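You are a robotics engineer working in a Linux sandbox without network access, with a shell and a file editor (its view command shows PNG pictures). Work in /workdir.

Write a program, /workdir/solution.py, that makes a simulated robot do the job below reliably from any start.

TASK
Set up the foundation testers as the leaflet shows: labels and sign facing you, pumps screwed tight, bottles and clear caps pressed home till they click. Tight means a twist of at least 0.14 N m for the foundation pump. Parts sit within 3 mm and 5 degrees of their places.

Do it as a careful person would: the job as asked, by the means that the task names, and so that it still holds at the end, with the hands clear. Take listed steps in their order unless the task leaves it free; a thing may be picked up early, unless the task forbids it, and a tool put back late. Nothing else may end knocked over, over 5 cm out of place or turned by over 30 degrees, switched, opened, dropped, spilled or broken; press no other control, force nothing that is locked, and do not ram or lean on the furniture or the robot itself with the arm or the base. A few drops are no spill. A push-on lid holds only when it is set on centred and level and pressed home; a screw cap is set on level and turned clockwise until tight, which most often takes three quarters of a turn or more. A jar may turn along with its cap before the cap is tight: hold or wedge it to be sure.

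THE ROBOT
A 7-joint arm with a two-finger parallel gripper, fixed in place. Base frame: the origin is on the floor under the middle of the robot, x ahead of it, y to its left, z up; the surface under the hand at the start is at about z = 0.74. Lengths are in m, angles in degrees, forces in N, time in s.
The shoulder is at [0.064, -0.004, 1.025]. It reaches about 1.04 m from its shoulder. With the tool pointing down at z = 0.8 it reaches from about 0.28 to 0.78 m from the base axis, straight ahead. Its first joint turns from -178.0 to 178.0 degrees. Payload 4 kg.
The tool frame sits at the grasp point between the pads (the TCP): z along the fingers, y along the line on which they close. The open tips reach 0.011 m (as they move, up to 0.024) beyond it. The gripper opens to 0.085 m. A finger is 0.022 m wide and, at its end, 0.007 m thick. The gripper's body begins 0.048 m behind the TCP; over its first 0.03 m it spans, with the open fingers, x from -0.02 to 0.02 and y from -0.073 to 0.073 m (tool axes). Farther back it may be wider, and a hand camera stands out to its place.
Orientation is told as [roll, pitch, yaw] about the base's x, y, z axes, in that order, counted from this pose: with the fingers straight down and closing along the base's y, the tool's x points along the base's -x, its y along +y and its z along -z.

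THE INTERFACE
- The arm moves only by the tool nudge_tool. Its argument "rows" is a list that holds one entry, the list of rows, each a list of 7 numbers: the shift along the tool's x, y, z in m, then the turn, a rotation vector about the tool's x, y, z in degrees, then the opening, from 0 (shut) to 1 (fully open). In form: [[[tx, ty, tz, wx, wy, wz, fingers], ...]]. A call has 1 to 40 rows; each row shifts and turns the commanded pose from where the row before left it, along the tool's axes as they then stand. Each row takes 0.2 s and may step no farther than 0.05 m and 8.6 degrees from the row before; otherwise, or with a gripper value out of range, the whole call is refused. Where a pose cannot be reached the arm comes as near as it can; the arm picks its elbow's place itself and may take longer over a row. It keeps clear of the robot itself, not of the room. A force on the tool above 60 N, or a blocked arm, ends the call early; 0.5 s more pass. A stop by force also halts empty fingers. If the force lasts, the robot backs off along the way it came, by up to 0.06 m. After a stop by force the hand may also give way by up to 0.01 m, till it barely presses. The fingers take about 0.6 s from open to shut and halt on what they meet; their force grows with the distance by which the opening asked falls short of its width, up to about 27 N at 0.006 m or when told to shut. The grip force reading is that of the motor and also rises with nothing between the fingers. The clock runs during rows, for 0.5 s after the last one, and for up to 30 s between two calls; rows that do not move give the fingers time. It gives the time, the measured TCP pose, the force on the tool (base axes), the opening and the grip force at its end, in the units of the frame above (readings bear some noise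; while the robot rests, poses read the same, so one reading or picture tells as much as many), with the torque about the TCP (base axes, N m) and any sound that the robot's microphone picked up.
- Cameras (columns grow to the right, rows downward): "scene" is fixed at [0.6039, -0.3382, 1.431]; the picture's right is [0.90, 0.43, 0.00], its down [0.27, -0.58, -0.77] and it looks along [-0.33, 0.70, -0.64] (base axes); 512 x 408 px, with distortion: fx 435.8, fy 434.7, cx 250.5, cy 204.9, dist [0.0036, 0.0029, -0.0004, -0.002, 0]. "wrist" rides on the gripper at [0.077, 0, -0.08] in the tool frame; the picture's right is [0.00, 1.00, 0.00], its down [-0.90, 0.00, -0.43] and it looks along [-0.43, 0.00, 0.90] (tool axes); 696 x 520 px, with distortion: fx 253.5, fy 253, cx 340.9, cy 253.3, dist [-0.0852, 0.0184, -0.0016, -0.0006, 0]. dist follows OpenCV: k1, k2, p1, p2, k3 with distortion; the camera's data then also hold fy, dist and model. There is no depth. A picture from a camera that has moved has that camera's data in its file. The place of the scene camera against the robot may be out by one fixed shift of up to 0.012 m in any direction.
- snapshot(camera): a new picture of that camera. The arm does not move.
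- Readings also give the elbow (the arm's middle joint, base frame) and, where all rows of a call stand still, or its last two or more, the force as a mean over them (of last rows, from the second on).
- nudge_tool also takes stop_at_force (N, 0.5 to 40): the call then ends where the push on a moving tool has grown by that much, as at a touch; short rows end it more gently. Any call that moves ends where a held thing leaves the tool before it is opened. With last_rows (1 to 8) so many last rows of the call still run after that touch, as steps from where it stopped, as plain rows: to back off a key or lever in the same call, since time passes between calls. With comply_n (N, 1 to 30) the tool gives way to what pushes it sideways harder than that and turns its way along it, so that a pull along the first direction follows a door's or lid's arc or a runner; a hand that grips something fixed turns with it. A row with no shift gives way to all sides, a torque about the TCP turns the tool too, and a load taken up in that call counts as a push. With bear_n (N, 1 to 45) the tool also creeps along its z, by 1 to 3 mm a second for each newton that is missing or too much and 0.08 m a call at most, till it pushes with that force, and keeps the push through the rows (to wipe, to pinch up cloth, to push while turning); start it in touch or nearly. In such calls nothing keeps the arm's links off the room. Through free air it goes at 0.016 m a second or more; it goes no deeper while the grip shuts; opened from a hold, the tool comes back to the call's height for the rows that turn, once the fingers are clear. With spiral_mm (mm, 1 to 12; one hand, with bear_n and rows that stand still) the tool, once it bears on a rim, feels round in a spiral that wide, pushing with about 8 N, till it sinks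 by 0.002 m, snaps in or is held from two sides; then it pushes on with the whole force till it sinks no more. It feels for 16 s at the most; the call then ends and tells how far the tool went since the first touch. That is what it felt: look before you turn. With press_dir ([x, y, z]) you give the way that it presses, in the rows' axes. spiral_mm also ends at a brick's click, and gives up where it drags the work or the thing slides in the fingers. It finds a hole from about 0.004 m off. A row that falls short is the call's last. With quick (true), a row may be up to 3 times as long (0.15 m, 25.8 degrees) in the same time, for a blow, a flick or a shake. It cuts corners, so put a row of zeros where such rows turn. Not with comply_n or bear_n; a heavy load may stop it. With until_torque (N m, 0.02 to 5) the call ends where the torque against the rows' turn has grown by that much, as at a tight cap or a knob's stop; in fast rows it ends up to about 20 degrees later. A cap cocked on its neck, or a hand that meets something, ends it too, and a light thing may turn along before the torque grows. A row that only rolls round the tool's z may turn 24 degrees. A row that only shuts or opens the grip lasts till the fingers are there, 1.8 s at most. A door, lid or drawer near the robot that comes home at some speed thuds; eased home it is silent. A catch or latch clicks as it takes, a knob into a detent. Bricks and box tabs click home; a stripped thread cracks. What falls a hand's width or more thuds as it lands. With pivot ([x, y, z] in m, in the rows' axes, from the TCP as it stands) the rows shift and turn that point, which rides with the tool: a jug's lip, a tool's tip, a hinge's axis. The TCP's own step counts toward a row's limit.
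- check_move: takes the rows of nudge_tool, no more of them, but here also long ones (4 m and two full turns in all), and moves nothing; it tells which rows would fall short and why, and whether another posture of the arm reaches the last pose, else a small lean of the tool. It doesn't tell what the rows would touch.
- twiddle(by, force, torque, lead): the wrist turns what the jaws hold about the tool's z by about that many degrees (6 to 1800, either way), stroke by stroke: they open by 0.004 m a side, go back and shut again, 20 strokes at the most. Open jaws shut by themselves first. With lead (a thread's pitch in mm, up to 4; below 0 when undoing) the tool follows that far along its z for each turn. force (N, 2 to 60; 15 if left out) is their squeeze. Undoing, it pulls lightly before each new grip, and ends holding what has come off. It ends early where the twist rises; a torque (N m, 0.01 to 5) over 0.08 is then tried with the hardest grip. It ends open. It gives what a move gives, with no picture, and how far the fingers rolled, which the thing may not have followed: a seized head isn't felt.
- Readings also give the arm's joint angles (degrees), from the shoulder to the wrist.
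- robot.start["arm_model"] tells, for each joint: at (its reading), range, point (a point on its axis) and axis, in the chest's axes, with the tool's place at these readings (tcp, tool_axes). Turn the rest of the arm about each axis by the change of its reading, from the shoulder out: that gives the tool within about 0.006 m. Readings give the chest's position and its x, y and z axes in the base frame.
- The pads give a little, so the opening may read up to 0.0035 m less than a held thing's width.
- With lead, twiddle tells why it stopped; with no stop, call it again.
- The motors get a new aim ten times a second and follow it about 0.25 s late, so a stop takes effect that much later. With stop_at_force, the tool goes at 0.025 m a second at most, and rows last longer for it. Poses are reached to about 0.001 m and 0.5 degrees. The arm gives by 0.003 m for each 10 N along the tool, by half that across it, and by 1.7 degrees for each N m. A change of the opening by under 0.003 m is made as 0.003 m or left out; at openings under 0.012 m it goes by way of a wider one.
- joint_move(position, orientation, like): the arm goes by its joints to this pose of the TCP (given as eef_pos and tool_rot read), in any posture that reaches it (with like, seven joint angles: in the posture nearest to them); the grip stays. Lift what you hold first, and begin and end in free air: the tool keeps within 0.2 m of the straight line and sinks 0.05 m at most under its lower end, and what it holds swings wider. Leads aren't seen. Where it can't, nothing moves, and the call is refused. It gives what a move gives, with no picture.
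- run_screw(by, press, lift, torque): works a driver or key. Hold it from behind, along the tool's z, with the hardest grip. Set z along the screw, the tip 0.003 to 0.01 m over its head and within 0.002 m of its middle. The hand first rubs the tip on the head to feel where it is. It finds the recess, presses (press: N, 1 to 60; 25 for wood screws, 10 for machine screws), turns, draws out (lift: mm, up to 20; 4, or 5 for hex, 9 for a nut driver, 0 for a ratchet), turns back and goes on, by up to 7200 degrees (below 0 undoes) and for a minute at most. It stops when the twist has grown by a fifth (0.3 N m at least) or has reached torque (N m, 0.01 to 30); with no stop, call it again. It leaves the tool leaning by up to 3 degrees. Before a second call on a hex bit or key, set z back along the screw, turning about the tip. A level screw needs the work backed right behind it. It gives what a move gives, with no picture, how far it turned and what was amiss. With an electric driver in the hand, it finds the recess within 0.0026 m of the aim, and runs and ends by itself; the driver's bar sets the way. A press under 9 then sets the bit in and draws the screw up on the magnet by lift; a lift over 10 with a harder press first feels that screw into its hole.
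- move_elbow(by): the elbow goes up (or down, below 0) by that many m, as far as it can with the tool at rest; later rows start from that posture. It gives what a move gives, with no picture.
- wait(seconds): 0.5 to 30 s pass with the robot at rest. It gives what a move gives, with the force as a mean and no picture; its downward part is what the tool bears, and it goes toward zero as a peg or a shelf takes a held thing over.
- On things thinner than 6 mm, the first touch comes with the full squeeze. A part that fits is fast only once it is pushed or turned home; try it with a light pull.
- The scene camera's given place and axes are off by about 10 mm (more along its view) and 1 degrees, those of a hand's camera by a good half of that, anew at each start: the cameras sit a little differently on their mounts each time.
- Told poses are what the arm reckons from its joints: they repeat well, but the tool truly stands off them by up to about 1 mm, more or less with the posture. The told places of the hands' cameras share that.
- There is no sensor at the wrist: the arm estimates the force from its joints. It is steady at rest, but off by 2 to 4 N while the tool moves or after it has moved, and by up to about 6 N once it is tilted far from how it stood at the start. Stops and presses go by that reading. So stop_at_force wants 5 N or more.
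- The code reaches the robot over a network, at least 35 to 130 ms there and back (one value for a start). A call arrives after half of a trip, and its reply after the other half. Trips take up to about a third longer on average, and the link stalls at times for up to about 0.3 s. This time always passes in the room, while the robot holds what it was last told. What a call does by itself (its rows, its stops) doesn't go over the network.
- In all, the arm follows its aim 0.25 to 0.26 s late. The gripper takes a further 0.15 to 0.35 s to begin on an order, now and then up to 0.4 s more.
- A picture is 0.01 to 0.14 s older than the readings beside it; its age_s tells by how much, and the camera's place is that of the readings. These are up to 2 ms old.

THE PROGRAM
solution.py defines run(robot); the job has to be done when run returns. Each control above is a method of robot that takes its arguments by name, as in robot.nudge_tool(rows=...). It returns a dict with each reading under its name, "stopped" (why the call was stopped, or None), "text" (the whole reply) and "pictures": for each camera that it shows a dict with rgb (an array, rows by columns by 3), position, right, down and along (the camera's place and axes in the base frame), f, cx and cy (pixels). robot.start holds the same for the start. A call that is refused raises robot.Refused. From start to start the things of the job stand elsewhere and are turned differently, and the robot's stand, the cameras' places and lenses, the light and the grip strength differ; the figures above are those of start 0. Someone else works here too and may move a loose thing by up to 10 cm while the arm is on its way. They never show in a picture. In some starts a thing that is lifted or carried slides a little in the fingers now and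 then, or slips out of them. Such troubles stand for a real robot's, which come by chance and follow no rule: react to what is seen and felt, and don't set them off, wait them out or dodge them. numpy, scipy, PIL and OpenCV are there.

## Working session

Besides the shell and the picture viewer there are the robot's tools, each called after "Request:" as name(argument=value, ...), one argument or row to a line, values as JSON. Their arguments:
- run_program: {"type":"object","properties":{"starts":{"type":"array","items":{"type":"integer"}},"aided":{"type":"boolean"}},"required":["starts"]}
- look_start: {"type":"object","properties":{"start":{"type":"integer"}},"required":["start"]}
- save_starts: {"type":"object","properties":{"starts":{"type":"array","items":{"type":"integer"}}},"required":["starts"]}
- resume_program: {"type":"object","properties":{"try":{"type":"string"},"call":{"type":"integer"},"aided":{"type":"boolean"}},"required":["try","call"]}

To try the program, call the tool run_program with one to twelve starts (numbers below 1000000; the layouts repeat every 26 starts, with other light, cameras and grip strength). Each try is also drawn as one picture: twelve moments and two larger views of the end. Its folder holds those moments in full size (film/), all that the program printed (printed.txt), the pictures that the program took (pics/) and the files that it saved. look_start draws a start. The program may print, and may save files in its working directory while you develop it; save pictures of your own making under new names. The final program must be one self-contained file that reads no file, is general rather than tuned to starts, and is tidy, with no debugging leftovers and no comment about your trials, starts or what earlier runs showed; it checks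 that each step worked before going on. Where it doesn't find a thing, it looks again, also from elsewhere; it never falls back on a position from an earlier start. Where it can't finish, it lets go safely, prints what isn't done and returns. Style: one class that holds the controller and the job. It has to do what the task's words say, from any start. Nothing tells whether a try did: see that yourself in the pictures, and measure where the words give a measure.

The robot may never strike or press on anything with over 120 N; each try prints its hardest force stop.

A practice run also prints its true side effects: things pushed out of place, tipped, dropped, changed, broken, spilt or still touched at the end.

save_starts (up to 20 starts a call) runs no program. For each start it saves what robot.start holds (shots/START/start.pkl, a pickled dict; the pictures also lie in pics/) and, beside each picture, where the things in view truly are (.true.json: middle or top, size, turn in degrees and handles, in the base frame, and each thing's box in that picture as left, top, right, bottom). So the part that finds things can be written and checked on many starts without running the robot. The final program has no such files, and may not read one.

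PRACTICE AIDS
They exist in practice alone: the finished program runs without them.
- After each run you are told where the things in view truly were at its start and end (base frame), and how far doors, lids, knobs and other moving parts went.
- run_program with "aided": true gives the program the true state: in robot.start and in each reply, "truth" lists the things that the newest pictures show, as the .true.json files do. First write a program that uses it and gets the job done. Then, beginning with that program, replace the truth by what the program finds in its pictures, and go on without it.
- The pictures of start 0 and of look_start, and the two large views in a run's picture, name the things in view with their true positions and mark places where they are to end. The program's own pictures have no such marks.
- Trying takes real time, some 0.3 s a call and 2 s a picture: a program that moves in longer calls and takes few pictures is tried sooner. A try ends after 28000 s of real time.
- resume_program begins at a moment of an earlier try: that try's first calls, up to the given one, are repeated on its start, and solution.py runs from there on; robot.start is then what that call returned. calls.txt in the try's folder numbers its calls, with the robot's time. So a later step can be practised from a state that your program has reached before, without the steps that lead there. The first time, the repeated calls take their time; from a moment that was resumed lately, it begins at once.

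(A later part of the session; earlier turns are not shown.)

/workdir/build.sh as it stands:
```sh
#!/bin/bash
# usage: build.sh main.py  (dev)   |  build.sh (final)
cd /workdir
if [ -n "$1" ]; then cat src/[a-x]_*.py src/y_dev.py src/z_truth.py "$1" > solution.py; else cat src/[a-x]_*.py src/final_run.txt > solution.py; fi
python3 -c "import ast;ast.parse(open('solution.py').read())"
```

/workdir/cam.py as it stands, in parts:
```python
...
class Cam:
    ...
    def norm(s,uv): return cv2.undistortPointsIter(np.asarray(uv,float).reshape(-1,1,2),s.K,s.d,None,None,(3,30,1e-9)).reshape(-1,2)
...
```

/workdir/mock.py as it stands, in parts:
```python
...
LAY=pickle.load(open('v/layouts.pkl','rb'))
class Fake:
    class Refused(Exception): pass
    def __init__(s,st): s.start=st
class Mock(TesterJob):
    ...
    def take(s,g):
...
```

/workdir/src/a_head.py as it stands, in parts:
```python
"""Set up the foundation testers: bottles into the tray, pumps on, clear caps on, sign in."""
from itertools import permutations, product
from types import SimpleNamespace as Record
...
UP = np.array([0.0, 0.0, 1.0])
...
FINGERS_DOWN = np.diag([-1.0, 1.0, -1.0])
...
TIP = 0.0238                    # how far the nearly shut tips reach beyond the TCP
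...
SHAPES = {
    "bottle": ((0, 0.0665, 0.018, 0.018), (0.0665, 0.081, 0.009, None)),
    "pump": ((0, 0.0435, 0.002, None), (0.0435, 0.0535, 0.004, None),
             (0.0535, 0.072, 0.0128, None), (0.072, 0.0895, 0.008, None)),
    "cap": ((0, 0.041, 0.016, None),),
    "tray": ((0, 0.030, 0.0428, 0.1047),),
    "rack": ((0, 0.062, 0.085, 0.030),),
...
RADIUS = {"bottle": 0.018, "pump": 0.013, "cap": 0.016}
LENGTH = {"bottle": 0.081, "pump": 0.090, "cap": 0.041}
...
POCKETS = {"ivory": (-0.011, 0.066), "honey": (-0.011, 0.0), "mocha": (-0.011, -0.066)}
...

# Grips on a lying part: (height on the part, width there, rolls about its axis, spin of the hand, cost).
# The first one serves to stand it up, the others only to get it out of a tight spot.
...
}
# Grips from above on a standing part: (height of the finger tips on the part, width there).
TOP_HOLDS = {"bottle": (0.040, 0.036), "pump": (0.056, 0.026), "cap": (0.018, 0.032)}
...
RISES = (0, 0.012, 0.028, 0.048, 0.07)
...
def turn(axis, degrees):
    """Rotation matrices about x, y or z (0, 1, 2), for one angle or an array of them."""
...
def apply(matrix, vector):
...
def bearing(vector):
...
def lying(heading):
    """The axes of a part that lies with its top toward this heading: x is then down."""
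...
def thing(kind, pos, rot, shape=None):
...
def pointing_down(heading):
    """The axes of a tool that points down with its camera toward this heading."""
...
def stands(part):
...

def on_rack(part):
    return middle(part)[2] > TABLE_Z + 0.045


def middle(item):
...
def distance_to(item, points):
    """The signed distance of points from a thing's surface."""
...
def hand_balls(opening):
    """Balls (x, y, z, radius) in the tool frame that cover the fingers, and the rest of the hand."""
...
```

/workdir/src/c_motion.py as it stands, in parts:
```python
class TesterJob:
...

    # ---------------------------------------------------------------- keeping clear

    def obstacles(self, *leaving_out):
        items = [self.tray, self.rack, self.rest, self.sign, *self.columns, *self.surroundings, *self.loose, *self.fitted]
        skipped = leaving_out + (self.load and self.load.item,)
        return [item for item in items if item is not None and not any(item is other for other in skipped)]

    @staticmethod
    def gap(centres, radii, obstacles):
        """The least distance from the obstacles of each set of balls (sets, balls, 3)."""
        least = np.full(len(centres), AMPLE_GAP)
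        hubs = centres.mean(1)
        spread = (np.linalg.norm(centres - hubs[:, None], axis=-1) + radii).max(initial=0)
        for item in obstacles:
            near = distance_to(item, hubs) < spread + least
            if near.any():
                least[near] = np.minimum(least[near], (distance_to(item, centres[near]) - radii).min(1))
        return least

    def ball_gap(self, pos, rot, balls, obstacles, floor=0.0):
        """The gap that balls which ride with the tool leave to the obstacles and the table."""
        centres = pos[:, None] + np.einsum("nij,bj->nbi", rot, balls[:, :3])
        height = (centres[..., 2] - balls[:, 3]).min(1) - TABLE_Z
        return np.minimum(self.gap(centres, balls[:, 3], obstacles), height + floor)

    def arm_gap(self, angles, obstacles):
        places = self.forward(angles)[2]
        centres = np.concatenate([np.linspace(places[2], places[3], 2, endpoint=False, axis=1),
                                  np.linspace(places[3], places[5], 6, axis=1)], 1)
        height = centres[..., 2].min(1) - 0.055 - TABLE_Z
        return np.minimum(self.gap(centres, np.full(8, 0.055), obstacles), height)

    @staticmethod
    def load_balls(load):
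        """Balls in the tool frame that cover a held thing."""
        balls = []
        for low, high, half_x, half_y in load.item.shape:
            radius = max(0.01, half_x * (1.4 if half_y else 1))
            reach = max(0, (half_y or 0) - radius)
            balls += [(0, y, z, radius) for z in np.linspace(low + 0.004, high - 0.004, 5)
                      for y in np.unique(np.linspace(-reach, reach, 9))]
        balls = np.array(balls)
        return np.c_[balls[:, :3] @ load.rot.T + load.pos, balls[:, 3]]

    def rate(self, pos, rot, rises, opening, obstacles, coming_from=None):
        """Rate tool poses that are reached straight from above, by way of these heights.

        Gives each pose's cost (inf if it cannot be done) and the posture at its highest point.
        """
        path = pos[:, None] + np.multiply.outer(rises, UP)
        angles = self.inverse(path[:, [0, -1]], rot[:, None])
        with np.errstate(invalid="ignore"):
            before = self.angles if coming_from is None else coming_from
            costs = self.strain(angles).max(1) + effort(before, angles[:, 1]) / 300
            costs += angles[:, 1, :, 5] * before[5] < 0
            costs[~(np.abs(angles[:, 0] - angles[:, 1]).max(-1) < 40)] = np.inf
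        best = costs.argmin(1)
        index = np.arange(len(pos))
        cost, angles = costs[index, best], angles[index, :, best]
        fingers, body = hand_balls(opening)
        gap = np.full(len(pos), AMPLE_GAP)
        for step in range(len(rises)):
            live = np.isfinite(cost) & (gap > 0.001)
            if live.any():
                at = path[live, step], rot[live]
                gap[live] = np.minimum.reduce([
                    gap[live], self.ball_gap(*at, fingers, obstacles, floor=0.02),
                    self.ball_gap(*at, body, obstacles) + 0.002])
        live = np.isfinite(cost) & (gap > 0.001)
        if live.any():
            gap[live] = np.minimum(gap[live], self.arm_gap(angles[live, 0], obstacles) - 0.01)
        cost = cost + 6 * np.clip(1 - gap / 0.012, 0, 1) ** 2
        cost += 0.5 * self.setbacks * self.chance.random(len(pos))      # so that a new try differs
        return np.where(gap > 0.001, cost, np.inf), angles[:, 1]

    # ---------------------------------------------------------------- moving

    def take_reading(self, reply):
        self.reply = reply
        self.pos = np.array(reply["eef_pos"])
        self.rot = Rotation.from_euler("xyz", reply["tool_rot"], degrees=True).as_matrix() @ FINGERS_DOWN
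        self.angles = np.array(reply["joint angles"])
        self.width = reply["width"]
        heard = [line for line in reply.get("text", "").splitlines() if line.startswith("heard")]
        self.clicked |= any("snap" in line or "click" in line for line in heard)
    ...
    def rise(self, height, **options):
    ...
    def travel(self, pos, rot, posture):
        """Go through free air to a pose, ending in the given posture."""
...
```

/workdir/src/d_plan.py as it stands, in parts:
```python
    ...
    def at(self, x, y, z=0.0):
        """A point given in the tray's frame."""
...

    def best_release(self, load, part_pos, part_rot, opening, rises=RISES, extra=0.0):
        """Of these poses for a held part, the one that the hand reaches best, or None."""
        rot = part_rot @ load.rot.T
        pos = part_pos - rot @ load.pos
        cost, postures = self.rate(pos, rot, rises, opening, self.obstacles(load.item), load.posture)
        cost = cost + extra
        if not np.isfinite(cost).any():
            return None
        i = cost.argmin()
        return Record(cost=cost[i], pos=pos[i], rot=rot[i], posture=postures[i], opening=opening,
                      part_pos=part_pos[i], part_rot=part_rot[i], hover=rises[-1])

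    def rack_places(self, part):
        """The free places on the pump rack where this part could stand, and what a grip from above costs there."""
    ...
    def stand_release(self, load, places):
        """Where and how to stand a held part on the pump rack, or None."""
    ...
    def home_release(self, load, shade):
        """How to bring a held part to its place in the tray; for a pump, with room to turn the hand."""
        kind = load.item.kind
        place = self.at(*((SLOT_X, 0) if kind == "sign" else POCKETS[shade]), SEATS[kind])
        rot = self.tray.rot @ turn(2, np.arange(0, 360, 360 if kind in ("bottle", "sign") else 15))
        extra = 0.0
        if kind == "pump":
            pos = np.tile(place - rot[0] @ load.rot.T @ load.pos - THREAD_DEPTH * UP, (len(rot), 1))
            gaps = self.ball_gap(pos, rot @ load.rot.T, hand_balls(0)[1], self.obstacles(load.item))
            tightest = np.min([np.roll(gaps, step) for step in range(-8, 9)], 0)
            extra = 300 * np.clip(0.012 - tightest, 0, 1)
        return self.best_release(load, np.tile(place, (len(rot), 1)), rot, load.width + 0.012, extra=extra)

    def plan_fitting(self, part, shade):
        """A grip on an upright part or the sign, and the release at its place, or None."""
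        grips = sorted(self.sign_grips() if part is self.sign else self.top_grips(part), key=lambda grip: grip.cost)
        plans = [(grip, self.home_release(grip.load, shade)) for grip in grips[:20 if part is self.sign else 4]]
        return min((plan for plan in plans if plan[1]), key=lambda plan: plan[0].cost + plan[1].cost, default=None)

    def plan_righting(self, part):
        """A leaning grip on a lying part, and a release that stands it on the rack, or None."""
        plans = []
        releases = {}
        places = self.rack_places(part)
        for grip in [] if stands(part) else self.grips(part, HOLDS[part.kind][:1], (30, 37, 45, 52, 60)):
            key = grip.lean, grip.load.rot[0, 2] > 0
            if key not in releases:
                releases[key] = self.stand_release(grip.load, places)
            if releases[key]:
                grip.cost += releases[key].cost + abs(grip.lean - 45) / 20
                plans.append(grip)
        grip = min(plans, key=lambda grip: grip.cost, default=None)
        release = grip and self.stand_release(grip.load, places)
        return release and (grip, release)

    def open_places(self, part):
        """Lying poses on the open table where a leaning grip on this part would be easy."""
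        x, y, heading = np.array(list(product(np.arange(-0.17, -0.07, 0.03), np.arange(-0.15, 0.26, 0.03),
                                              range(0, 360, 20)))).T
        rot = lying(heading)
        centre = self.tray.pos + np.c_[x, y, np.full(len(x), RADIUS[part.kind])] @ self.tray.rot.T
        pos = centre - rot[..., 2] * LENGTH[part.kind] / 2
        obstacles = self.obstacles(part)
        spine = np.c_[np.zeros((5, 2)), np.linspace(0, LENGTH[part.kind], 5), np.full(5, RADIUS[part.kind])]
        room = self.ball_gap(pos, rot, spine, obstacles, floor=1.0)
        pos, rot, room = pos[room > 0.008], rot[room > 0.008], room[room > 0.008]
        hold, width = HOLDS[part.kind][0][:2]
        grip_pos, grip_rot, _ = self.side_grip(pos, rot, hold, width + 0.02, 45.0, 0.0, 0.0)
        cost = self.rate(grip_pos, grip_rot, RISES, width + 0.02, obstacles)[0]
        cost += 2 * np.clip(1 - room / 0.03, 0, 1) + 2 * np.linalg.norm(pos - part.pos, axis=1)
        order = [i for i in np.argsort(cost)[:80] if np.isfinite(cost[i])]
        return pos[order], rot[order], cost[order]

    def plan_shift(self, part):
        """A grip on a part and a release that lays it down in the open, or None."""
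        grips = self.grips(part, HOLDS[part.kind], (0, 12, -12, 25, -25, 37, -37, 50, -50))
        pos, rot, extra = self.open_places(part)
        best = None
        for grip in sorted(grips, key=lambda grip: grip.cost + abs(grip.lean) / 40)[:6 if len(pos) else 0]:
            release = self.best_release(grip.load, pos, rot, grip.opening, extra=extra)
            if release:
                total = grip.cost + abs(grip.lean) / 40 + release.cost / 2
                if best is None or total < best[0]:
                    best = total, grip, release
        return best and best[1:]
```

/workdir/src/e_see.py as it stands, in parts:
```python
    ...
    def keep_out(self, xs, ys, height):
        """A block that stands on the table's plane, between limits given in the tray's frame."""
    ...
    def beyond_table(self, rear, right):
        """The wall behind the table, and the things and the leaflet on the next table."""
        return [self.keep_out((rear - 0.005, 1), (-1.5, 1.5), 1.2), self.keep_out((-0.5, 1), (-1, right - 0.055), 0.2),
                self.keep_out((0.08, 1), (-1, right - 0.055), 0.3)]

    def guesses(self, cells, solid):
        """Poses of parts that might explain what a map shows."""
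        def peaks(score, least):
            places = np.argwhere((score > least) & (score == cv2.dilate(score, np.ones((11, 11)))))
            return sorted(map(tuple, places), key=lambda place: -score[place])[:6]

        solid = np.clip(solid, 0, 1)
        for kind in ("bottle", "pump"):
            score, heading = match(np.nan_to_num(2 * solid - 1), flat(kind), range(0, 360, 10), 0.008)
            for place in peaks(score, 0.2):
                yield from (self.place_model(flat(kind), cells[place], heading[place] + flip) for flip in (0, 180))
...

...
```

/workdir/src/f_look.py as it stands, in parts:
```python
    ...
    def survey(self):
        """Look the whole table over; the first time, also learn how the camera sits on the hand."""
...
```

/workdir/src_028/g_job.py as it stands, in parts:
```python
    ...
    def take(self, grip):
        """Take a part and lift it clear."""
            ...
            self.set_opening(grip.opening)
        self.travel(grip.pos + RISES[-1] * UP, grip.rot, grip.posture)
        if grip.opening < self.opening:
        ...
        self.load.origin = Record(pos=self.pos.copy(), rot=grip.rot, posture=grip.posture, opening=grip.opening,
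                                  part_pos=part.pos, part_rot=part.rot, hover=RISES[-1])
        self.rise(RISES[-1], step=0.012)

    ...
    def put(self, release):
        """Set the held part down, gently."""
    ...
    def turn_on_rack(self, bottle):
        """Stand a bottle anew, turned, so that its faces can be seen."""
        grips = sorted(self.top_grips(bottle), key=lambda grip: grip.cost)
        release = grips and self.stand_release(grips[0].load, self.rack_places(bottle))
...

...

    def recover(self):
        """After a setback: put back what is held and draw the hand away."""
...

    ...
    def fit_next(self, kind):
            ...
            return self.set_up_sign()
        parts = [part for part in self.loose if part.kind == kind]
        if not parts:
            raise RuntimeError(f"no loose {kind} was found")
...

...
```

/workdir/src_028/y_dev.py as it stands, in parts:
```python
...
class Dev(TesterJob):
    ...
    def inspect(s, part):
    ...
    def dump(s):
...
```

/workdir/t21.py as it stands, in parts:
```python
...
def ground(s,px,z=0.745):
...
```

View /workdir/v/a.png

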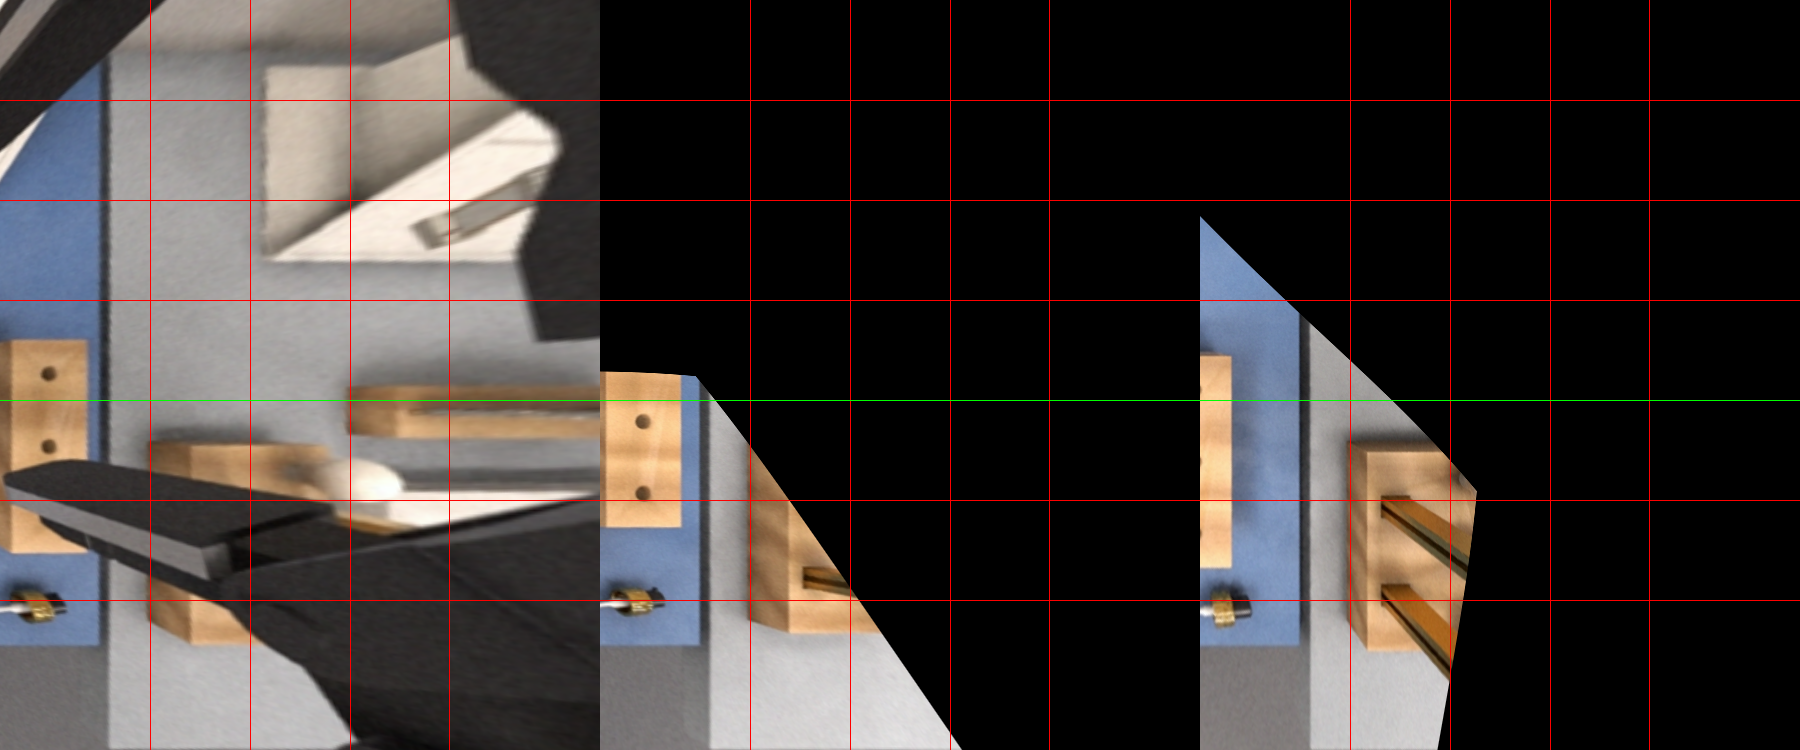

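```bash
cd /workdir; cat > ed.py <<'E'
def sub(f,a,b,n=1):
    s=open(f).read(); assert s.count(a)>=1,(f,a); open(f,'w').write(s.replace(a,b) if n==0 else s.replace(a,b,n))
def between(f,a,b,new):
    s=open(f).read(); i=s.index(a); j=s.index(b,i) if b else len(s); open(f,'w').write(s[:i]+new+s[j:])
A,B,C,D,E_,F,G=('src/%s.py'%n for n in 'a_head b_geom c_motion d_plan e_see f_look g_job'.split())
Y='src/y_dev.py'
E
python3 - <<'E'
from ed import *
between(E_,'        """The wall behind the table, and','    def guesses(','''        """The wall behind the table, and the nearer and the farther things on the next table."""
        return [self.keep_out((rear - 0.005, 1), (-1.5, 1.5), 1.2),
                self.keep_out((-0.5, -0.05), (-1, right - 0.055), 0.2),
                self.keep_out((-0.5, 1), (-1, right - 0.135), 0.3)]

''')
between(A,"# Grips on a lying part","# Grips from above",'''# Grips on a lying part: (height on the part, width there, greatest roll about its axis, spin of the hand, cost).
# The first one serves to stand it up, the others only to get it out of a tight spot.
HOLDS = {
    "bottle": ((0.050, 0.036, 5, 0, 0), (0.033, 0.036, 15, 0, 0), (0.014, 0.036, 15, 0, 1), (0.080, 0.018, 40, 0, 3)),
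    "pump": ((0.065, 0.026, 15, 0, 0), (0.063, 0.026, 30, 0, 0), (0.028, 0.004, 40, 0, 3), (0.012, 0.004, 40, 0, 5),
             (0.086, 0.019, 35, 0, 4)),
    "cap": ((0.026, 0.032, 15, 0, 0), (0.020, 0.032, 30, 0, 0), (0.0205, 0.041, 40, 90, 2)),
}
RIGHTING_LEANS = (30, 37, 45, 52, 60)
SHIFTING_LEANS = range(-50, 51, 10)
''')
between(D,"    @staticmethod\n    def side_grip","    def best_release",'''    @staticmethod
    def side_grip(part, hold, opening, lean, roll, spin):
        """The tool's poses at the side of parts, leaning toward their top, and how deep the tips go."""
        rot = part.rot @ turn(1, -90) @ turn(0, roll) @ turn(1, lean) @ turn(2, spin) @ FINGERS_DOWN
        point = part.pos + part.rot[..., 2] * hold
        corner = 0.011 * np.abs(rot[..., 2, 0]) + (opening / 2 + 0.008) * np.abs(rot[..., 2, 1])
        depth = np.minimum((point[..., 2] - ground(part) - 0.0025 - corner) / -rot[..., 2, 2], 0.012)
        return point + (depth - TIP)[..., None] * rot[..., 2], rot, depth

    @staticmethod
    def make_grip(part, cost, pos, rot, posture, opening, width, hover, lean=0.0, roll=0.0):
        """A grip, with where the part will sit in the tool's frame; the pads roll it square to them."""
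        load = Record(item=part, pos=rot.T @ (part.pos - pos), rot=rot.T @ part.rot @ turn(2, roll),
                      posture=posture, width=width)
        return Record(cost=cost, pos=pos, rot=rot, posture=posture, opening=opening, hover=hover, lean=lean, load=load)

    def side_grips(self, part, holds, leans):
        """The ways to take a part that lies or stands on its head, best first: one for each lean and spin."""
        best = {}
        obstacles = self.obstacles()
        for (hold, width, most_roll, across, extra), slack in product(holds, (0.02, 0.011, 0.006)):
            rolls = range(-most_roll, most_roll + 1, 5)
            if stands(part):
                rolls, leans, across = range(0, 360, 90 if part.kind == "bottle" else 30), (-37, -45, -55), 0
            lean, roll, spin = np.array(list(product((0,) if across else leans, rolls, (across, across + 180))), float).T
            opening = max(width + slack, 0.013)
            pos, rot, depth = self.side_grip(part, hold, opening, lean, roll, spin)
            squared = np.swapaxes(part.rot @ turn(2, roll), 1, 2)
            shut = self.ball_gap(apply(squared, pos - part.pos), squared @ rot, hand_balls(width)[0],
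                                 [thing(part.kind, np.zeros(3), np.eye(3))], floor=1.0)
            sound = np.flatnonzero((depth > 0.0025) & (shut > -0.002))
            cost, postures = self.rate(pos[sound], rot[sound], RISES, opening, obstacles)
            cost += extra + np.abs(roll[sound]) / 12 * (not stands(part)) + np.clip(0.006 - depth[sound], 0, 1) * 300
            for i, total, posture in zip(sound, cost, postures):
                key = lean[i], spin[i]
                if total < (best[key].cost if key in best else np.inf):
                    best[key] = self.make_grip(part, total, pos[i], rot[i], posture, opening, width, RISES[-1],
                                               lean[i], roll[i])
        return sorted(best.values(), key=lambda grip: grip.cost)

    def rated_grips(self, part, pos, rot, width, extra, rises):
        """Those of these grips that can be done, each with its handiest opening, best first."""
        openings = width + np.array([0.04, 0.02, 0.011, 0.006])
        costs, postures = zip(*(self.rate(pos, rot, rises, opening, self.obstacles()) for opening in openings))
        return sorted((self.make_grip(part, costs[best][i] + extra[i], pos[i], rot[i], postures[best][i],
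                                      openings[best], width, rises[-1])
                       for i, best in enumerate(np.argmin(costs, 0)) if np.isfinite(costs[best][i])),
                      key=lambda grip: grip.cost)

    def top_grips(self, part):
        """The ways to take an upright part from above; shutting along its doubtful way centres it."""
        height, width = TOP_HOLDS[part.kind]
        rot = pointing_down(bearing(part.rot[:, 0]) + np.arange(0, 360, 90 if part.kind == "bottle" else 15))
        extra = np.zeros(len(rot)) if part.doubt is None else 3 * np.abs(rot[..., 0] @ part.doubt)
        pos = np.tile(part.pos + (height + TIP) * UP, (len(rot), 1))
        return self.rated_grips(part, pos, rot, width, extra, RISES)

    def sign_grips(self):
        """The ways to take the sign by its upper edge or by a side edge."""
        _, height, thickness, half = SHAPES["sign"][0]
        spots = [(side, height - 0.02) for side in np.linspace(0.02 - half, half - 0.02, 7)]
        spots += [(sense * (half - 0.02), height - down) for sense in (1, -1) for down in (0.045, 0.07)]
        side, level, lean, heading = np.array([(*spot, lean, heading) for spot, lean, heading
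                                               in product(spots, range(-75, 76, 15), (90, -90))]).T
        rot = self.sign.rot @ turn(0, lean) @ pointing_down(heading)
        pads = self.sign.pos + np.outer(side, self.sign.rot[:, 1]) + np.outer(level, UP)
        return self.rated_grips(self.sign, pads + (0.012 - TIP) * rot[..., 2], rot, 2 * thickness,
                                40 * np.abs(side) + np.abs(lean) / 30, RISES[:-1])

''')
sub(A,"def on_rack(part):",'''def ground(part):
    """The height of what a part, or a row of like parts, rests on."""
    rot, pos = part.rot.reshape(-1, 3, 3)[0], part.pos.reshape(-1, 3)[0]
    return pos[2] + min(0, rot[2, 2]) * LENGTH[part.kind] - RADIUS[part.kind] * np.hypot(*rot[:2, 2])


def on_rack(part):''')
between(D,"        return self.best_release(load, np.tile(place, (len(rot), 1)), rot, load.width + 0.012","    def open_places",'''        return self.best_release(load, np.tile(place, (len(rot), 1)), rot, load.width + 0.012,
                                 RISES[:-1] if kind == "sign" else RISES, extra)

    def plan_fitting(self, part, shade):
        """A grip on an upright part or the sign, and the release at its place, or None."""
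        grips = self.sign_grips() if part is self.sign else self.top_grips(part)
        plans = ((grip, self.home_release(grip.load, shade)) for grip in grips)
        feasible = islice((plan for plan in plans if plan[1]), 12 if part is self.sign else 4)
        return min(feasible, key=lambda plan: plan[0].cost + plan[1].cost, default=None)

    def plan_righting(self, part):
        """A leaning grip on a lying part, and a release that stands it on the rack, or None."""
        plans = []
        places = self.rack_places(part)
        for grip in [] if stands(part) else self.side_grips(part, HOLDS[part.kind][:1], RIGHTING_LEANS):
            release = self.stand_release(grip.load, places)
            if release:
                grip.cost += release.cost + abs(grip.lean - 45) / 20
                plans.append((grip, release))
        return min(plans, key=lambda plan: plan[0].cost, default=None)

''')
sub(A,"from itertools import permutations, product","from itertools import islice, permutations, product")
between(D,"    def open_places",None,'''    def open_places(self, part):
        """Lying poses on the open table where a leaning grip on this part would be easy."""
        x, y, heading = np.array(list(product(np.arange(-0.175, -0.02, 0.025), np.arange(-0.15, 0.28, 0.03),
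                                              range(0, 360, 20)))).T
        rot = lying(heading)
        centre = self.tray.pos + np.c_[x, y, np.full(len(x), RADIUS[part.kind])] @ self.tray.rot.T
        pos = centre - rot[..., 2] * LENGTH[part.kind] / 2
        obstacles = self.obstacles(part) + self.testers()
        spine = np.c_[np.zeros((5, 2)), np.linspace(0, LENGTH[part.kind], 5), np.full(5, RADIUS[part.kind])]
        room = self.ball_gap(pos, rot, spine, obstacles, floor=1.0)
        pos, rot, room = pos[room > 0.008], rot[room > 0.008], room[room > 0.008]
        if not len(pos):
            return pos, rot, room
        hold, width = HOLDS[part.kind][0][:2]
        grips = (self.side_grip(thing(part.kind, pos, rot), hold, width + 0.02, 42.0, 0.0, spin) for spin in (0.0, 180.0))
        cost = np.minimum(*(self.rate(*grip[:2], RISES, width + 0.02, obstacles)[0] + 0.5 * i
                            for i, grip in enumerate(grips)))
        cost += 2 * np.clip(1 - room / 0.03, 0, 1) + 2 * np.linalg.norm(pos - part.pos, axis=1)
        order = [i for i in np.argsort(cost)[:120] if np.isfinite(cost[i])]
        return pos[order], rot[order], cost[order]

    def plan_shift(self, part):
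        """A grip on a part and a release that lays it down in the open, or None."""
        grips = self.side_grips(part, HOLDS[part.kind], SHIFTING_LEANS)
        pos, rot, extra = self.open_places(part) if grips else ([], [], [])
        plans = ((grip, self.best_release(grip.load, pos, rot, grip.opening, extra=extra))
                 for grip in sorted(grips, key=lambda grip: grip.cost + abs(grip.lean) / 40) if len(pos))
        return min(islice((plan for plan in plans if plan[1]), 6), default=None,
                   key=lambda plan: plan[0].cost + abs(plan[0].lean) / 40 + plan[1].cost / 2)

    def testers(self):
        """The room that the finished testers will take."""
        return [thing("tester", self.at(*pocket), self.tray.rot) for pocket in POCKETS.values()]

    def will_be_hemmed_in(self, part):
        """Whether a part is much easier to take now than it will be with the testers standing."""
        def best_cost():
            return min((grip.cost for grip in self.side_grips(part, HOLDS[part.kind], SHIFTING_LEANS)), default=99)

        if min(distance_to(tester, middle(part)) for tester in self.testers()) > 0.13:
            return False
        now, fitted = best_cost(), self.fitted
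        self.fitted = self.testers()
        later, self.fitted = best_cost(), fitted
        return later > max(now + 1.5, 4)
''')
sub(A,'''    "tray": ((0, 0.030''','''    "tester": ((0, 0.075, 0.018, 0.018), (0.075, 0.118, 0.016, None)),
    "tray": ((0, 0.030''')
sub(G,"self.travel(grip.pos + RISES[-1] * UP, grip.rot, grip.posture)","self.travel(grip.pos + grip.hover * UP, grip.rot, grip.posture)")
sub(G,"part_pos=part.pos, part_rot=part.rot, hover=RISES[-1])\n        self.rise(RISES[-1], step=0.012)","part_pos=part.pos, part_rot=part.rot, hover=grip.hover)\n        self.rise(grip.hover, step=0.012)")
sub(G,"grips = sorted(self.top_grips(bottle), key=lambda grip: grip.cost)","grips = self.top_grips(bottle)")
sub(G,'''    def recover(self):''','''    def make_room(self):
        """Lay out in the open those parts that the testers would hem in."""
        for part in list(self.loose):
            if not stands(part) and self.will_be_hemmed_in(part) and self.plan_shift(part):
                self.inspect(part)
                shift = self.plan_shift(part)
                if shift:
                    self.take(shift[0])
                    self.put(shift[1])

    def recover(self):''')
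sub(G,'''        parts = [part for part in self.loose if part.kind == kind]
        if not parts:''','''        if kind == "bottle" and not self.setbacks:
            self.make_room()
        parts = [part for part in self.loose if part.kind == kind]
        if not parts:''')
s=open('mock.py').read()
s=s.replace("class Fake:","""for k,(x,y) in {21:(.61,-.27),24:(.56,-.32),7:(.56,-.37)}.items():
    LAY[k]=[t for t in LAY[k] if t['name']!='pump rack']+[dict(name='pump rack',centre=turn(2,45.)@(x,y,.771),yaw=-45.)]
class Fake:""")
open('mock.py','w').write(s)
E
cat > mk.sh <<'E'
#!/bin/bash
export OMP_NUM_THREADS=1 OPENBLAS_NUM_THREADS=1; timeout 570 python3 mock.py "$1" | sed 's/no grip was found on the/NG/g; s/the hand cannot bring the/CB/g; s/ to its place//g' > v/mock.txt; echo ok $(grep -c " ok " v/mock.txt) of $(wc -l < v/mock.txt); grep -E "${2:-FAIL|!!|NOROUTE|views|round}" v/mock.txt | cut -c1-260
E
chmod +x mk.sh; ./mk.sh "[9,14,21,22,24,25,100,113,118,122,138]" .
```

```text
ok 7 of 11
9 ok cpu24(r3) t650 B2 b0 B4 B1 b0 B0 B1 b0 P5 p0 P6 p1 P0 P5 p0 C2 c0 C0 C1 c0 C0 C1 c0 s0 
14 ok cpu24(r2) t632 B2 b0 B3 b0 B3 b0 P3 P6 p0 P5 P6 p0 P7 P6 p0 C2 c0 C3 c0 C1 C2 c0 s0 
21 FAIL cpu21(r2) t569 B1 b2 B2 b0 ends1 B1 B1 b0 ends1 P0 P5 p0 P0 P5 p0 P4 P5 p0 C2 c0 C3 c0 ends1 !!NG cap ends1 !!NG cap s1 [('cap', [0.047, -0.021], 0.65)]
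22 ok cpu22(r3) t589 B2 b0 B1 B1 b0 B1 B1 b0 P6 p0 P4 P6 p1 P5 P6 p1 C2 c0 C4 c0 C2 c0 s0 
24 FAIL cpu11(r1) t249 B3 r5 b0 !!NG bottle !!NG bottle IKFAIL P7 p1 C5 c0 s3 [('bottle', [0.232, 0.278], 0.82), ('bottle', [0.144, 0.06], 0.7)]
25 ok cpu17(r2) t582 B1 b0 B2 b0 B1 B1 b0 P5 p0 P6 p1 P7 P5 p0 C2 c0 C1 c0 C2 c0 s5 
100 FAIL cpu18(r2) t517 B1 b0 B3 b0 B1 B1 b0 P4 P5 p0 P1 P5 p0 !!NG pump !!NG pump C1 c0 C2 c0 s0 [('pump', [-0.078, -0.284], 0.68)]
113 FAIL cpu20(r2) t516 B2 b0 B2 b0 B0 B1 b0 P0 P5 p1 P0 P5 p1 !!NG pump !!NG pump C0 C1 c0 C2 c0 s0 [('pump', [0.027, -0.287], 0.72)]
118 ok cpu19(r2) t572 B1 b0 B3 b0 B4 b0 P2 P6 p0 P6 P6 p0 P5 P6 p0 C1 c0 C3 c0 C1 c0 s1 
122 ok cpu16(r2) t558 B1 b0 B2 b0 B2 b0 P6 p1 P7 p2 P0 P7 p1 C4 c0 C2 c0 C8 c0 s7 IKFAIL 
138 ok cpu26(r3) t672 B1 b0 B3 b0 B0 B1 b0 P5 P5 p0 P5 P5 p0 P0 P5 p0 C0 C2 c0 C2 C2 c0 C1 C1 c0 s1 
```

```bash
cd /workdir; cat > x12.py <<'E'
def run(robot):
    J=Dev(robot); J.survey(); J.dump()
E
./build.sh x12.py
```

```text
(no output)
```

Request:
run_program(
  starts=[3,4,5,8,10,11,12,21],
  aided=true,
)

```text
start 3: the program ran to its end; ended at 50 s after 28 calls; force stops 0; side effects: none; picture: runs/031_start3/film.png
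truly, at the start (base frame, m): tester sign middle [0.488, 0.483, 0.824], turned -42.0 degrees; square ivory bottle middle [0.372, 0.356, 0.758], turned -73.0 degrees; foundation pump middle [0.73, 0.234, 0.753], turned 125.0 degrees; clear pump cap middle [0.567, 0.375, 0.756], turned 52.0 degrees; square honey bottle middle [0.48, 0.126, 0.758], turned -65.0 degrees; foundation pump middle [0.779, 0.195, 0.753], turned 18.0 degrees; clear pump cap middle [0.461, 0.263, 0.756], turned 139.0 degrees; square mocha bottle middle [0.599, 0.059, 0.758], turned 54.0 degrees; foundation pump middle [0.665, 0.28, 0.753], turned 58.0 degrees; clear pump cap middle [0.248, 0.312, 0.756], turned 123.0 degrees; sign rest middle [0.487, 0.482, 0.753], turned -42.0 degrees
truly, at the end (base frame, m): tester sign middle [0.488, 0.483, 0.824], turned -42.0 degrees; square ivory bottle middle [0.372, 0.356, 0.758], turned -73.0 degrees; foundation pump middle [0.73, 0.234, 0.753], turned 125.0 degrees; clear pump cap middle [0.567, 0.375, 0.756], turned 52.0 degrees; square honey bottle middle [0.48, 0.126, 0.758], turned -65.0 degrees; foundation pump middle [0.779, 0.195, 0.753], turned 18.0 degrees; clear pump cap middle [0.461, 0.263, 0.756], turned 139.0 degrees; square mocha bottle middle [0.599, 0.059, 0.758], turned 54.0 degrees; foundation pump middle [0.665, 0.28, 0.753], turned 58.0 degrees; clear pump cap middle [0.248, 0.312, 0.756], turned 123.0 degrees; pump rack middle [0.728, 0.064, 0.771], turned -45.0 degrees; leaflet middle [0.763, 0.43, 0.873], turned -45.0 degrees; sign rest middle [0.487, 0.482, 0.753], turned -42.0 degrees; grooved post middle [0.822, -0.107, 0.834], turned -45.0 degrees; grooved post middle [0.766, -0.163, 0.834], turned -45.0 degrees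; bulb and post rack middle [0.82, -0.161, 0.755], turned -45.0 degrees

start 4: the program ran to its end; ended at 51 s after 28 calls; force stops 0; side effects: none; picture: runs/031_start4/film.png
truly, at the start (base frame, m): tester sign middle [0.345, 0.554, 0.824], turned -47.0 degrees; square ivory bottle middle [0.24, 0.366, 0.758], turned 61.0 degrees; foundation pump middle [0.585, 0.287, 0.753], turned 22.0 degrees; clear pump cap middle [0.342, 0.288, 0.756], turned 83.0 degrees; square honey bottle middle [0.208, 0.493, 0.758], turned 126.0 degrees; foundation pump middle [0.452, 0.16, 0.753], turned -103.0 degrees; clear pump cap middle [0.44, 0.236, 0.756], turned 30.0 degrees; square mocha bottle middle [0.415, 0.089, 0.758], turned -75.0 degrees; foundation pump middle [0.52, 0.135, 0.753], turned -64.0 degrees; clear pump cap middle [0.338, 0.192, 0.756], turned -143.0 degrees; sign rest middle [0.344, 0.553, 0.753], turned -47.0 degrees
truly, at the end (base frame, m): tester sign middle [0.345, 0.554, 0.824], turned -47.0 degrees; square ivory bottle middle [0.24, 0.366, 0.758], turned 61.0 degrees; foundation pump middle [0.585, 0.287, 0.753], turned 22.0 degrees; clear pump cap middle [0.342, 0.288, 0.756], turned 83.0 degrees; square honey bottle middle [0.208, 0.493, 0.758], turned 126.0 degrees; foundation pump middle [0.452, 0.16, 0.753], turned -103.0 degrees; clear pump cap middle [0.44, 0.236, 0.756], turned 30.0 degrees; square mocha bottle middle [0.415, 0.089, 0.758], turned -75.0 degrees; foundation pump middle [0.52, 0.135, 0.753], turned -64.0 degrees; clear pump cap middle [0.338, 0.192, 0.756], turned -143.0 degrees; pump rack middle [0.587, 0.134, 0.771], turned -45.0 degrees; leaflet middle [0.621, 0.501, 0.873], turned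 -45.0 degrees; sign rest middle [0.344, 0.553, 0.753], turned -47.0 degrees; grooved post middle [0.681, -0.036, 0.834], turned -45.0 degrees; bulb and post rack middle [0.678, -0.09, 0.755], turned -45.0 degrees

start 5: the program ran to its end; ended at 55 s after 29 calls; force stops 0; side effects: none; picture: runs/031_start5/film.png
truly, at the start (base frame, m): tester sign middle [0.433, 0.567, 0.824], turned -35.0 degrees; square ivory bottle middle [0.384, 0.48, 0.758], turned 100.0 degrees; foundation pump middle [0.6, 0.462, 0.753], turned 43.0 degrees; clear pump cap middle [0.489, 0.248, 0.756], turned -109.0 degrees; square honey bottle middle [0.552, 0.213, 0.758], turned 48.0 degrees; foundation pump middle [0.692, 0.369, 0.753], turned -6.0 degrees; clear pump cap middle [0.569, 0.464, 0.756], turned -54.0 degrees; square mocha bottle middle [0.34, 0.385, 0.758], turned 1.0 degrees; foundation pump middle [0.809, 0.282, 0.753], turned 98.0 degrees; clear pump cap middle [0.408, 0.333, 0.756], turned 38.0 degrees; grooved post middle [0.73, -0.057, 0.834], turned -45.0 degrees; globe bulb middle [0.759, -0.122, 0.782], turned -45.0 degrees; grooved post middle [0.787, -0.001, 0.834], turned -45.0 degrees; globe bulb middle [0.805, -0.076, 0.782], turned -45.0 degrees; bulb and post rack middle [0.784, -0.054, 0.755], turned -45.0 degrees; globe bulb middle [0.852, -0.029, 0.782], turned -45.0 degrees
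truly, at the end (base frame, m): tester sign middle [0.433, 0.567, 0.824], turned -35.0 degrees; square ivory bottle middle [0.384, 0.48, 0.758], turned 100.0 degrees; foundation pump middle [0.6, 0.462, 0.753], turned 43.0 degrees; clear pump cap middle [0.489, 0.248, 0.756], turned -109.0 degrees; square honey bottle middle [0.552, 0.213, 0.758], turned 48.0 degrees; foundation pump middle [0.692, 0.369, 0.753], turned -6.0 degrees; clear pump cap middle [0.569, 0.464, 0.756], turned -54.0 degrees; square mocha bottle middle [0.34, 0.385, 0.758], turned 1.0 degrees; foundation pump middle [0.809, 0.282, 0.753], turned 98.0 degrees; clear pump cap middle [0.408, 0.333, 0.756], turned 38.0 degrees; pump rack middle [0.693, 0.17, 0.771], turned -45.0 degrees; leaflet middle [0.727, 0.536, 0.873], turned -45.0 degrees; sign rest middle [0.432, 0.565, 0.753], turned -35.0 degrees; grooved post middle [0.787, -0.001, 0.834], turned -45.0 degrees; grooved post middle [0.73, -0.057, 0.834], turned -45.0 degrees; bulb and post rack middle [0.784, -0.054, 0.755], turned -45.0 degrees

start 8: the program ran to its end; ended at 49 s after 27 calls; force stops 0; side effects: none; picture: runs/031_start8/film.png
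truly, at the start (base frame, m): tester sign middle [0.347, 0.567, 0.824], turned -45.0 degrees; square ivory bottle middle [0.241, 0.522, 0.758], turned 125.0 degrees; foundation pump middle [0.27, 0.304, 0.753], turned -124.0 degrees; clear pump cap middle [0.282, 0.389, 0.756], turned -99.0 degrees; square honey bottle middle [0.175, 0.39, 0.758], turned -161.0 degrees; foundation pump middle [0.577, 0.048, 0.753], turned -50.0 degrees; clear pump cap middle [0.612, 0.272, 0.756], turned -46.0 degrees; square mocha bottle middle [0.358, 0.447, 0.758], turned -167.0 degrees; foundation pump middle [0.33, 0.153, 0.753], turned -154.0 degrees; clear pump cap middle [0.428, 0.198, 0.756], turned -180.0 degrees; sign rest middle [0.346, 0.566, 0.753], turned -45.0 degrees; leaflet middle [0.614, 0.505, 0.873], turned -44.0 degrees
truly, at the end (base frame, m): tester sign middle [0.347, 0.567, 0.824], turned -45.0 degrees; square ivory bottle middle [0.241, 0.522, 0.758], turned 125.0 degrees; foundation pump middle [0.27, 0.304, 0.753], turned -124.0 degrees; clear pump cap middle [0.282, 0.389, 0.756], turned -99.0 degrees; square honey bottle middle [0.175, 0.39, 0.758], turned -161.0 degrees; foundation pump middle [0.577, 0.048, 0.753], turned -50.0 degrees; clear pump cap middle [0.612, 0.272, 0.756], turned -46.0 degrees; square mocha bottle middle [0.358, 0.447, 0.758], turned -167.0 degrees; foundation pump middle [0.33, 0.153, 0.753], turned -154.0 degrees; clear pump cap middle [0.428, 0.198, 0.756], turned -180.0 degrees; pump rack middle [0.587, 0.134, 0.771], turned -45.0 degrees; leaflet middle [0.614, 0.505, 0.873], turned -44.0 degrees; sign rest middle [0.346, 0.566, 0.753], turned -45.0 degrees; grooved post middle [0.681, -0.036, 0.834], turned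 -45.0 degrees; grooved post middle [0.624, -0.093, 0.834], turned -45.0 degrees; bulb and post rack middle [0.678, -0.09, 0.755], turned -45.0 degrees

start 10: the program ran to its end; ended at 53 s after 29 calls; force stops 0; side effects: none; picture: runs/031_start10/film.png
truly, at the start (base frame, m): tester sign middle [0.454, 0.531, 0.824], turned -45.0 degrees; square ivory bottle middle [0.421, 0.427, 0.758], turned 35.0 degrees; foundation pump middle [0.604, 0.372, 0.753], turned -161.0 degrees; clear pump cap middle [0.684, 0.312, 0.756], turned -31.0 degrees; square honey bottle middle [0.443, 0.221, 0.758], turned -61.0 degrees; foundation pump middle [0.528, 0.101, 0.753], turned 154.0 degrees; clear pump cap middle [0.3, 0.41, 0.756], turned -85.0 degrees; square mocha bottle middle [0.334, 0.304, 0.758], turned 83.0 degrees; foundation pump middle [0.589, -0.002, 0.753], turned -117.0 degrees; clear pump cap middle [0.578, 0.178, 0.756], turned 139.0 degrees
truly, at the end (base frame, m): tester sign middle [0.454, 0.531, 0.824], turned -45.0 degrees; square ivory bottle middle [0.421, 0.427, 0.758], turned 35.0 degrees; foundation pump middle [0.604, 0.372, 0.753], turned -161.0 degrees; clear pump cap middle [0.684, 0.312, 0.756], turned -31.0 degrees; square honey bottle middle [0.443, 0.221, 0.758], turned -61.0 degrees; foundation pump middle [0.528, 0.101, 0.753], turned 154.0 degrees; clear pump cap middle [0.3, 0.41, 0.756], turned -85.0 degrees; square mocha bottle middle [0.334, 0.304, 0.758], turned 83.0 degrees; foundation pump middle [0.589, -0.002, 0.753], turned -117.0 degrees; clear pump cap middle [0.578, 0.178, 0.756], turned 139.0 degrees; pump rack middle [0.693, 0.099, 0.771], turned -45.0 degrees; leaflet middle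 [0.727, 0.466, 0.873], turned -45.0 degrees; sign rest middle [0.453, 0.53, 0.753], turned -45.0 degrees; grooved post middle [0.787, -0.071, 0.834], turned -45.0 degrees; grooved post middle [0.73, -0.128, 0.834], turned -45.0 degrees; bulb and post rack middle [0.784, -0.125, 0.755], turned -45.0 degrees

start 11: the program ran to its end; ended at 111 s after 51 calls; force stops 0; side effects: none; picture: runs/031_start11/film.png
truly, at the start (base frame, m): tester sign middle [0.442, 0.577, 0.824], turned -38.0 degrees; square ivory bottle middle [0.4, 0.251, 0.758], turned 147.0 degrees; foundation pump middle [0.614, 0.265, 0.753], turned -4.0 degrees; clear pump cap middle [0.479, 0.293, 0.756], turned 110.0 degrees; square honey bottle middle [0.315, 0.539, 0.758], turned 26.0 degrees; foundation pump middle [0.582, 0.085, 0.753], turned -88.0 degrees; clear pump cap middle [0.522, 0.252, 0.756], turned -129.0 degrees; square mocha bottle middle [0.389, 0.416, 0.758], turned 98.0 degrees; foundation pump middle [0.463, 0.158, 0.753], turned -49.0 degrees; clear pump cap middle [0.285, 0.377, 0.756], turned 47.0 degrees
truly, at the end (base frame, m): tester sign middle [0.442, 0.577, 0.824], turned -38.0 degrees; square ivory bottle middle [0.4, 0.251, 0.758], turned 147.0 degrees; foundation pump middle [0.614, 0.265, 0.753], turned -4.0 degrees; clear pump cap middle [0.479, 0.293, 0.756], turned 110.0 degrees; square honey bottle middle [0.315, 0.539, 0.758], turned 26.0 degrees; foundation pump middle [0.582, 0.085, 0.753], turned -88.0 degrees; clear pump cap middle [0.522, 0.252, 0.756], turned -129.0 degrees; square mocha bottle middle [0.389, 0.416, 0.758], turned 98.0 degrees; foundation pump middle [0.463, 0.158, 0.753], turned -49.0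 degrees; clear pump cap middle [0.285, 0.377, 0.756], turned 47.0 degrees; pump rack middle [0.658, 0.205, 0.771], turned -45.0 degrees; grooved post middle [0.752, 0.035, 0.834], turned -45.0 degrees; leaflet middle [0.692, 0.572, 0.873], turned -45.0 degrees; globe bulb middle [0.817, 0.006, 0.782], turned -45.0 degrees; bulb and post rack middle [0.749, -0.019, 0.755], turned -45.0 degrees; grooved post middle [0.695, -0.022, 0.834], turned -45.0 degrees

start 12: the program ran to its end; ended at 51 s after 27 calls; force stops 0; side effects: none; picture: runs/031_start12/film.png
truly, at the start (base frame, m): tester sign middle [0.347, 0.567, 0.824], turned -45.0 degrees; square ivory bottle middle [0.27, 0.406, 0.758], turned 122.0 degrees; foundation pump middle [0.493, 0.125, 0.753], turned -34.0 degrees; clear pump cap middle [0.301, 0.487, 0.756], turned 54.0 degrees; square honey bottle middle [0.154, 0.426, 0.758], turned -160.0 degrees; foundation pump middle [0.669, 0.231, 0.753], turned -111.0 degrees; clear pump cap middle [0.591, 0.289, 0.756], turned -39.0 degrees; square mocha bottle middle [0.421, 0.22, 0.758], turned 122.0 degrees; foundation pump middle [0.61, 0.06, 0.753], turned -41.0 degrees; clear pump cap middle [0.302, 0.242, 0.756], turned -168.0 degrees; sign rest middle [0.346, 0.566, 0.753], turned -45.0 degrees
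truly, at the end (base frame, m): tester sign middle [0.347, 0.567, 0.824], turned -45.0 degrees; square ivory bottle middle [0.27, 0.406, 0.758], turned 122.0 degrees; foundation pump middle [0.493, 0.125, 0.753], turned -34.0 degrees; clear pump cap middle [0.301, 0.487, 0.756], turned 54.0 degrees; square honey bottle middle [0.154, 0.426, 0.758], turned -160.0 degrees; foundation pump middle [0.669, 0.231, 0.753], turned -111.0 degrees; clear pump cap middle [0.591, 0.289, 0.756], turned -39.0 degrees; square mocha bottle middle [0.421, 0.22, 0.758], turned 122.0 degrees; foundation pump middle [0.61, 0.06, 0.753], turned -41.0 degrees; clear pump cap middle [0.302, 0.242, 0.756], turned -168.0 degrees; pump rack middle [0.587, 0.134, 0.771], turned -45.0 degrees; leaflet middle [0.615, 0.501, 0.873], turned -46.0 degrees; sign rest middle [0.346, 0.566, 0.753], turned -45.0 degrees; grooved post middle [0.681, -0.036, 0.834], turned -45.0 degrees; grooved post middle [0.624, -0.093, 0.834], turned -45.0 degrees; bulb and post rack middle [0.678, -0.09, 0.755], turned -45.0 degrees

start 21: the program ran to its end; ended at 104 s after 49 calls; force stops 0; side effects: none; picture: runs/031_start21/film.png
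truly, at the start (base frame, m): tester sign middle [0.405, 0.591, 0.824], turned -45.0 degrees; square ivory bottle middle [0.197, 0.431, 0.758], turned 17.0 degrees; foundation pump middle [0.547, 0.19, 0.753], turned -84.0 degrees; clear pump cap middle [0.292, 0.474, 0.756], turned -95.0 degrees; square honey bottle middle [0.373, 0.519, 0.758], turned -42.0 degrees; foundation pump middle [0.63, 0.04, 0.757], turned 19.0 degrees; clear pump cap middle [0.529, 0.451, 0.756], turned 72.0 degrees; square mocha bottle middle [0.317, 0.331, 0.758], turned 28.0 degrees; foundation pump middle [0.62, 0.38, 0.753], turned 27.0 degrees; clear pump cap middle [0.459, 0.247, 0.756], turned 153.0 degrees; sign rest middle [0.404, 0.59, 0.753], turned -45.0 degrees
truly, at the end (base frame, m): tester sign middle [0.405, 0.591, 0.824], turned -45.0 degrees; square ivory bottle middle [0.197, 0.431, 0.758], turned 17.0 degrees; foundation pump middle [0.547, 0.19, 0.753], turned -84.0 degrees; clear pump cap middle [0.292, 0.474, 0.756], turned -95.0 degrees; square honey bottle middle [0.373, 0.519, 0.758], turned -42.0 degrees; foundation pump middle [0.63, 0.04, 0.757], turned 19.0 degrees; clear pump cap middle [0.529, 0.451, 0.756], turned 72.0 degrees; square mocha bottle middle [0.317, 0.331, 0.758], turned 28.0 degrees; foundation pump middle [0.62, 0.38, 0.753], turned 27.0 degrees; clear pump cap middle [0.459, 0.247, 0.756], turned 153.0 degrees; sign rest middle [0.404, 0.59, 0.753], turned -45.0 degrees; leaflet middle [0.657, 0.536, 0.873], turned -45.0 degrees
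```

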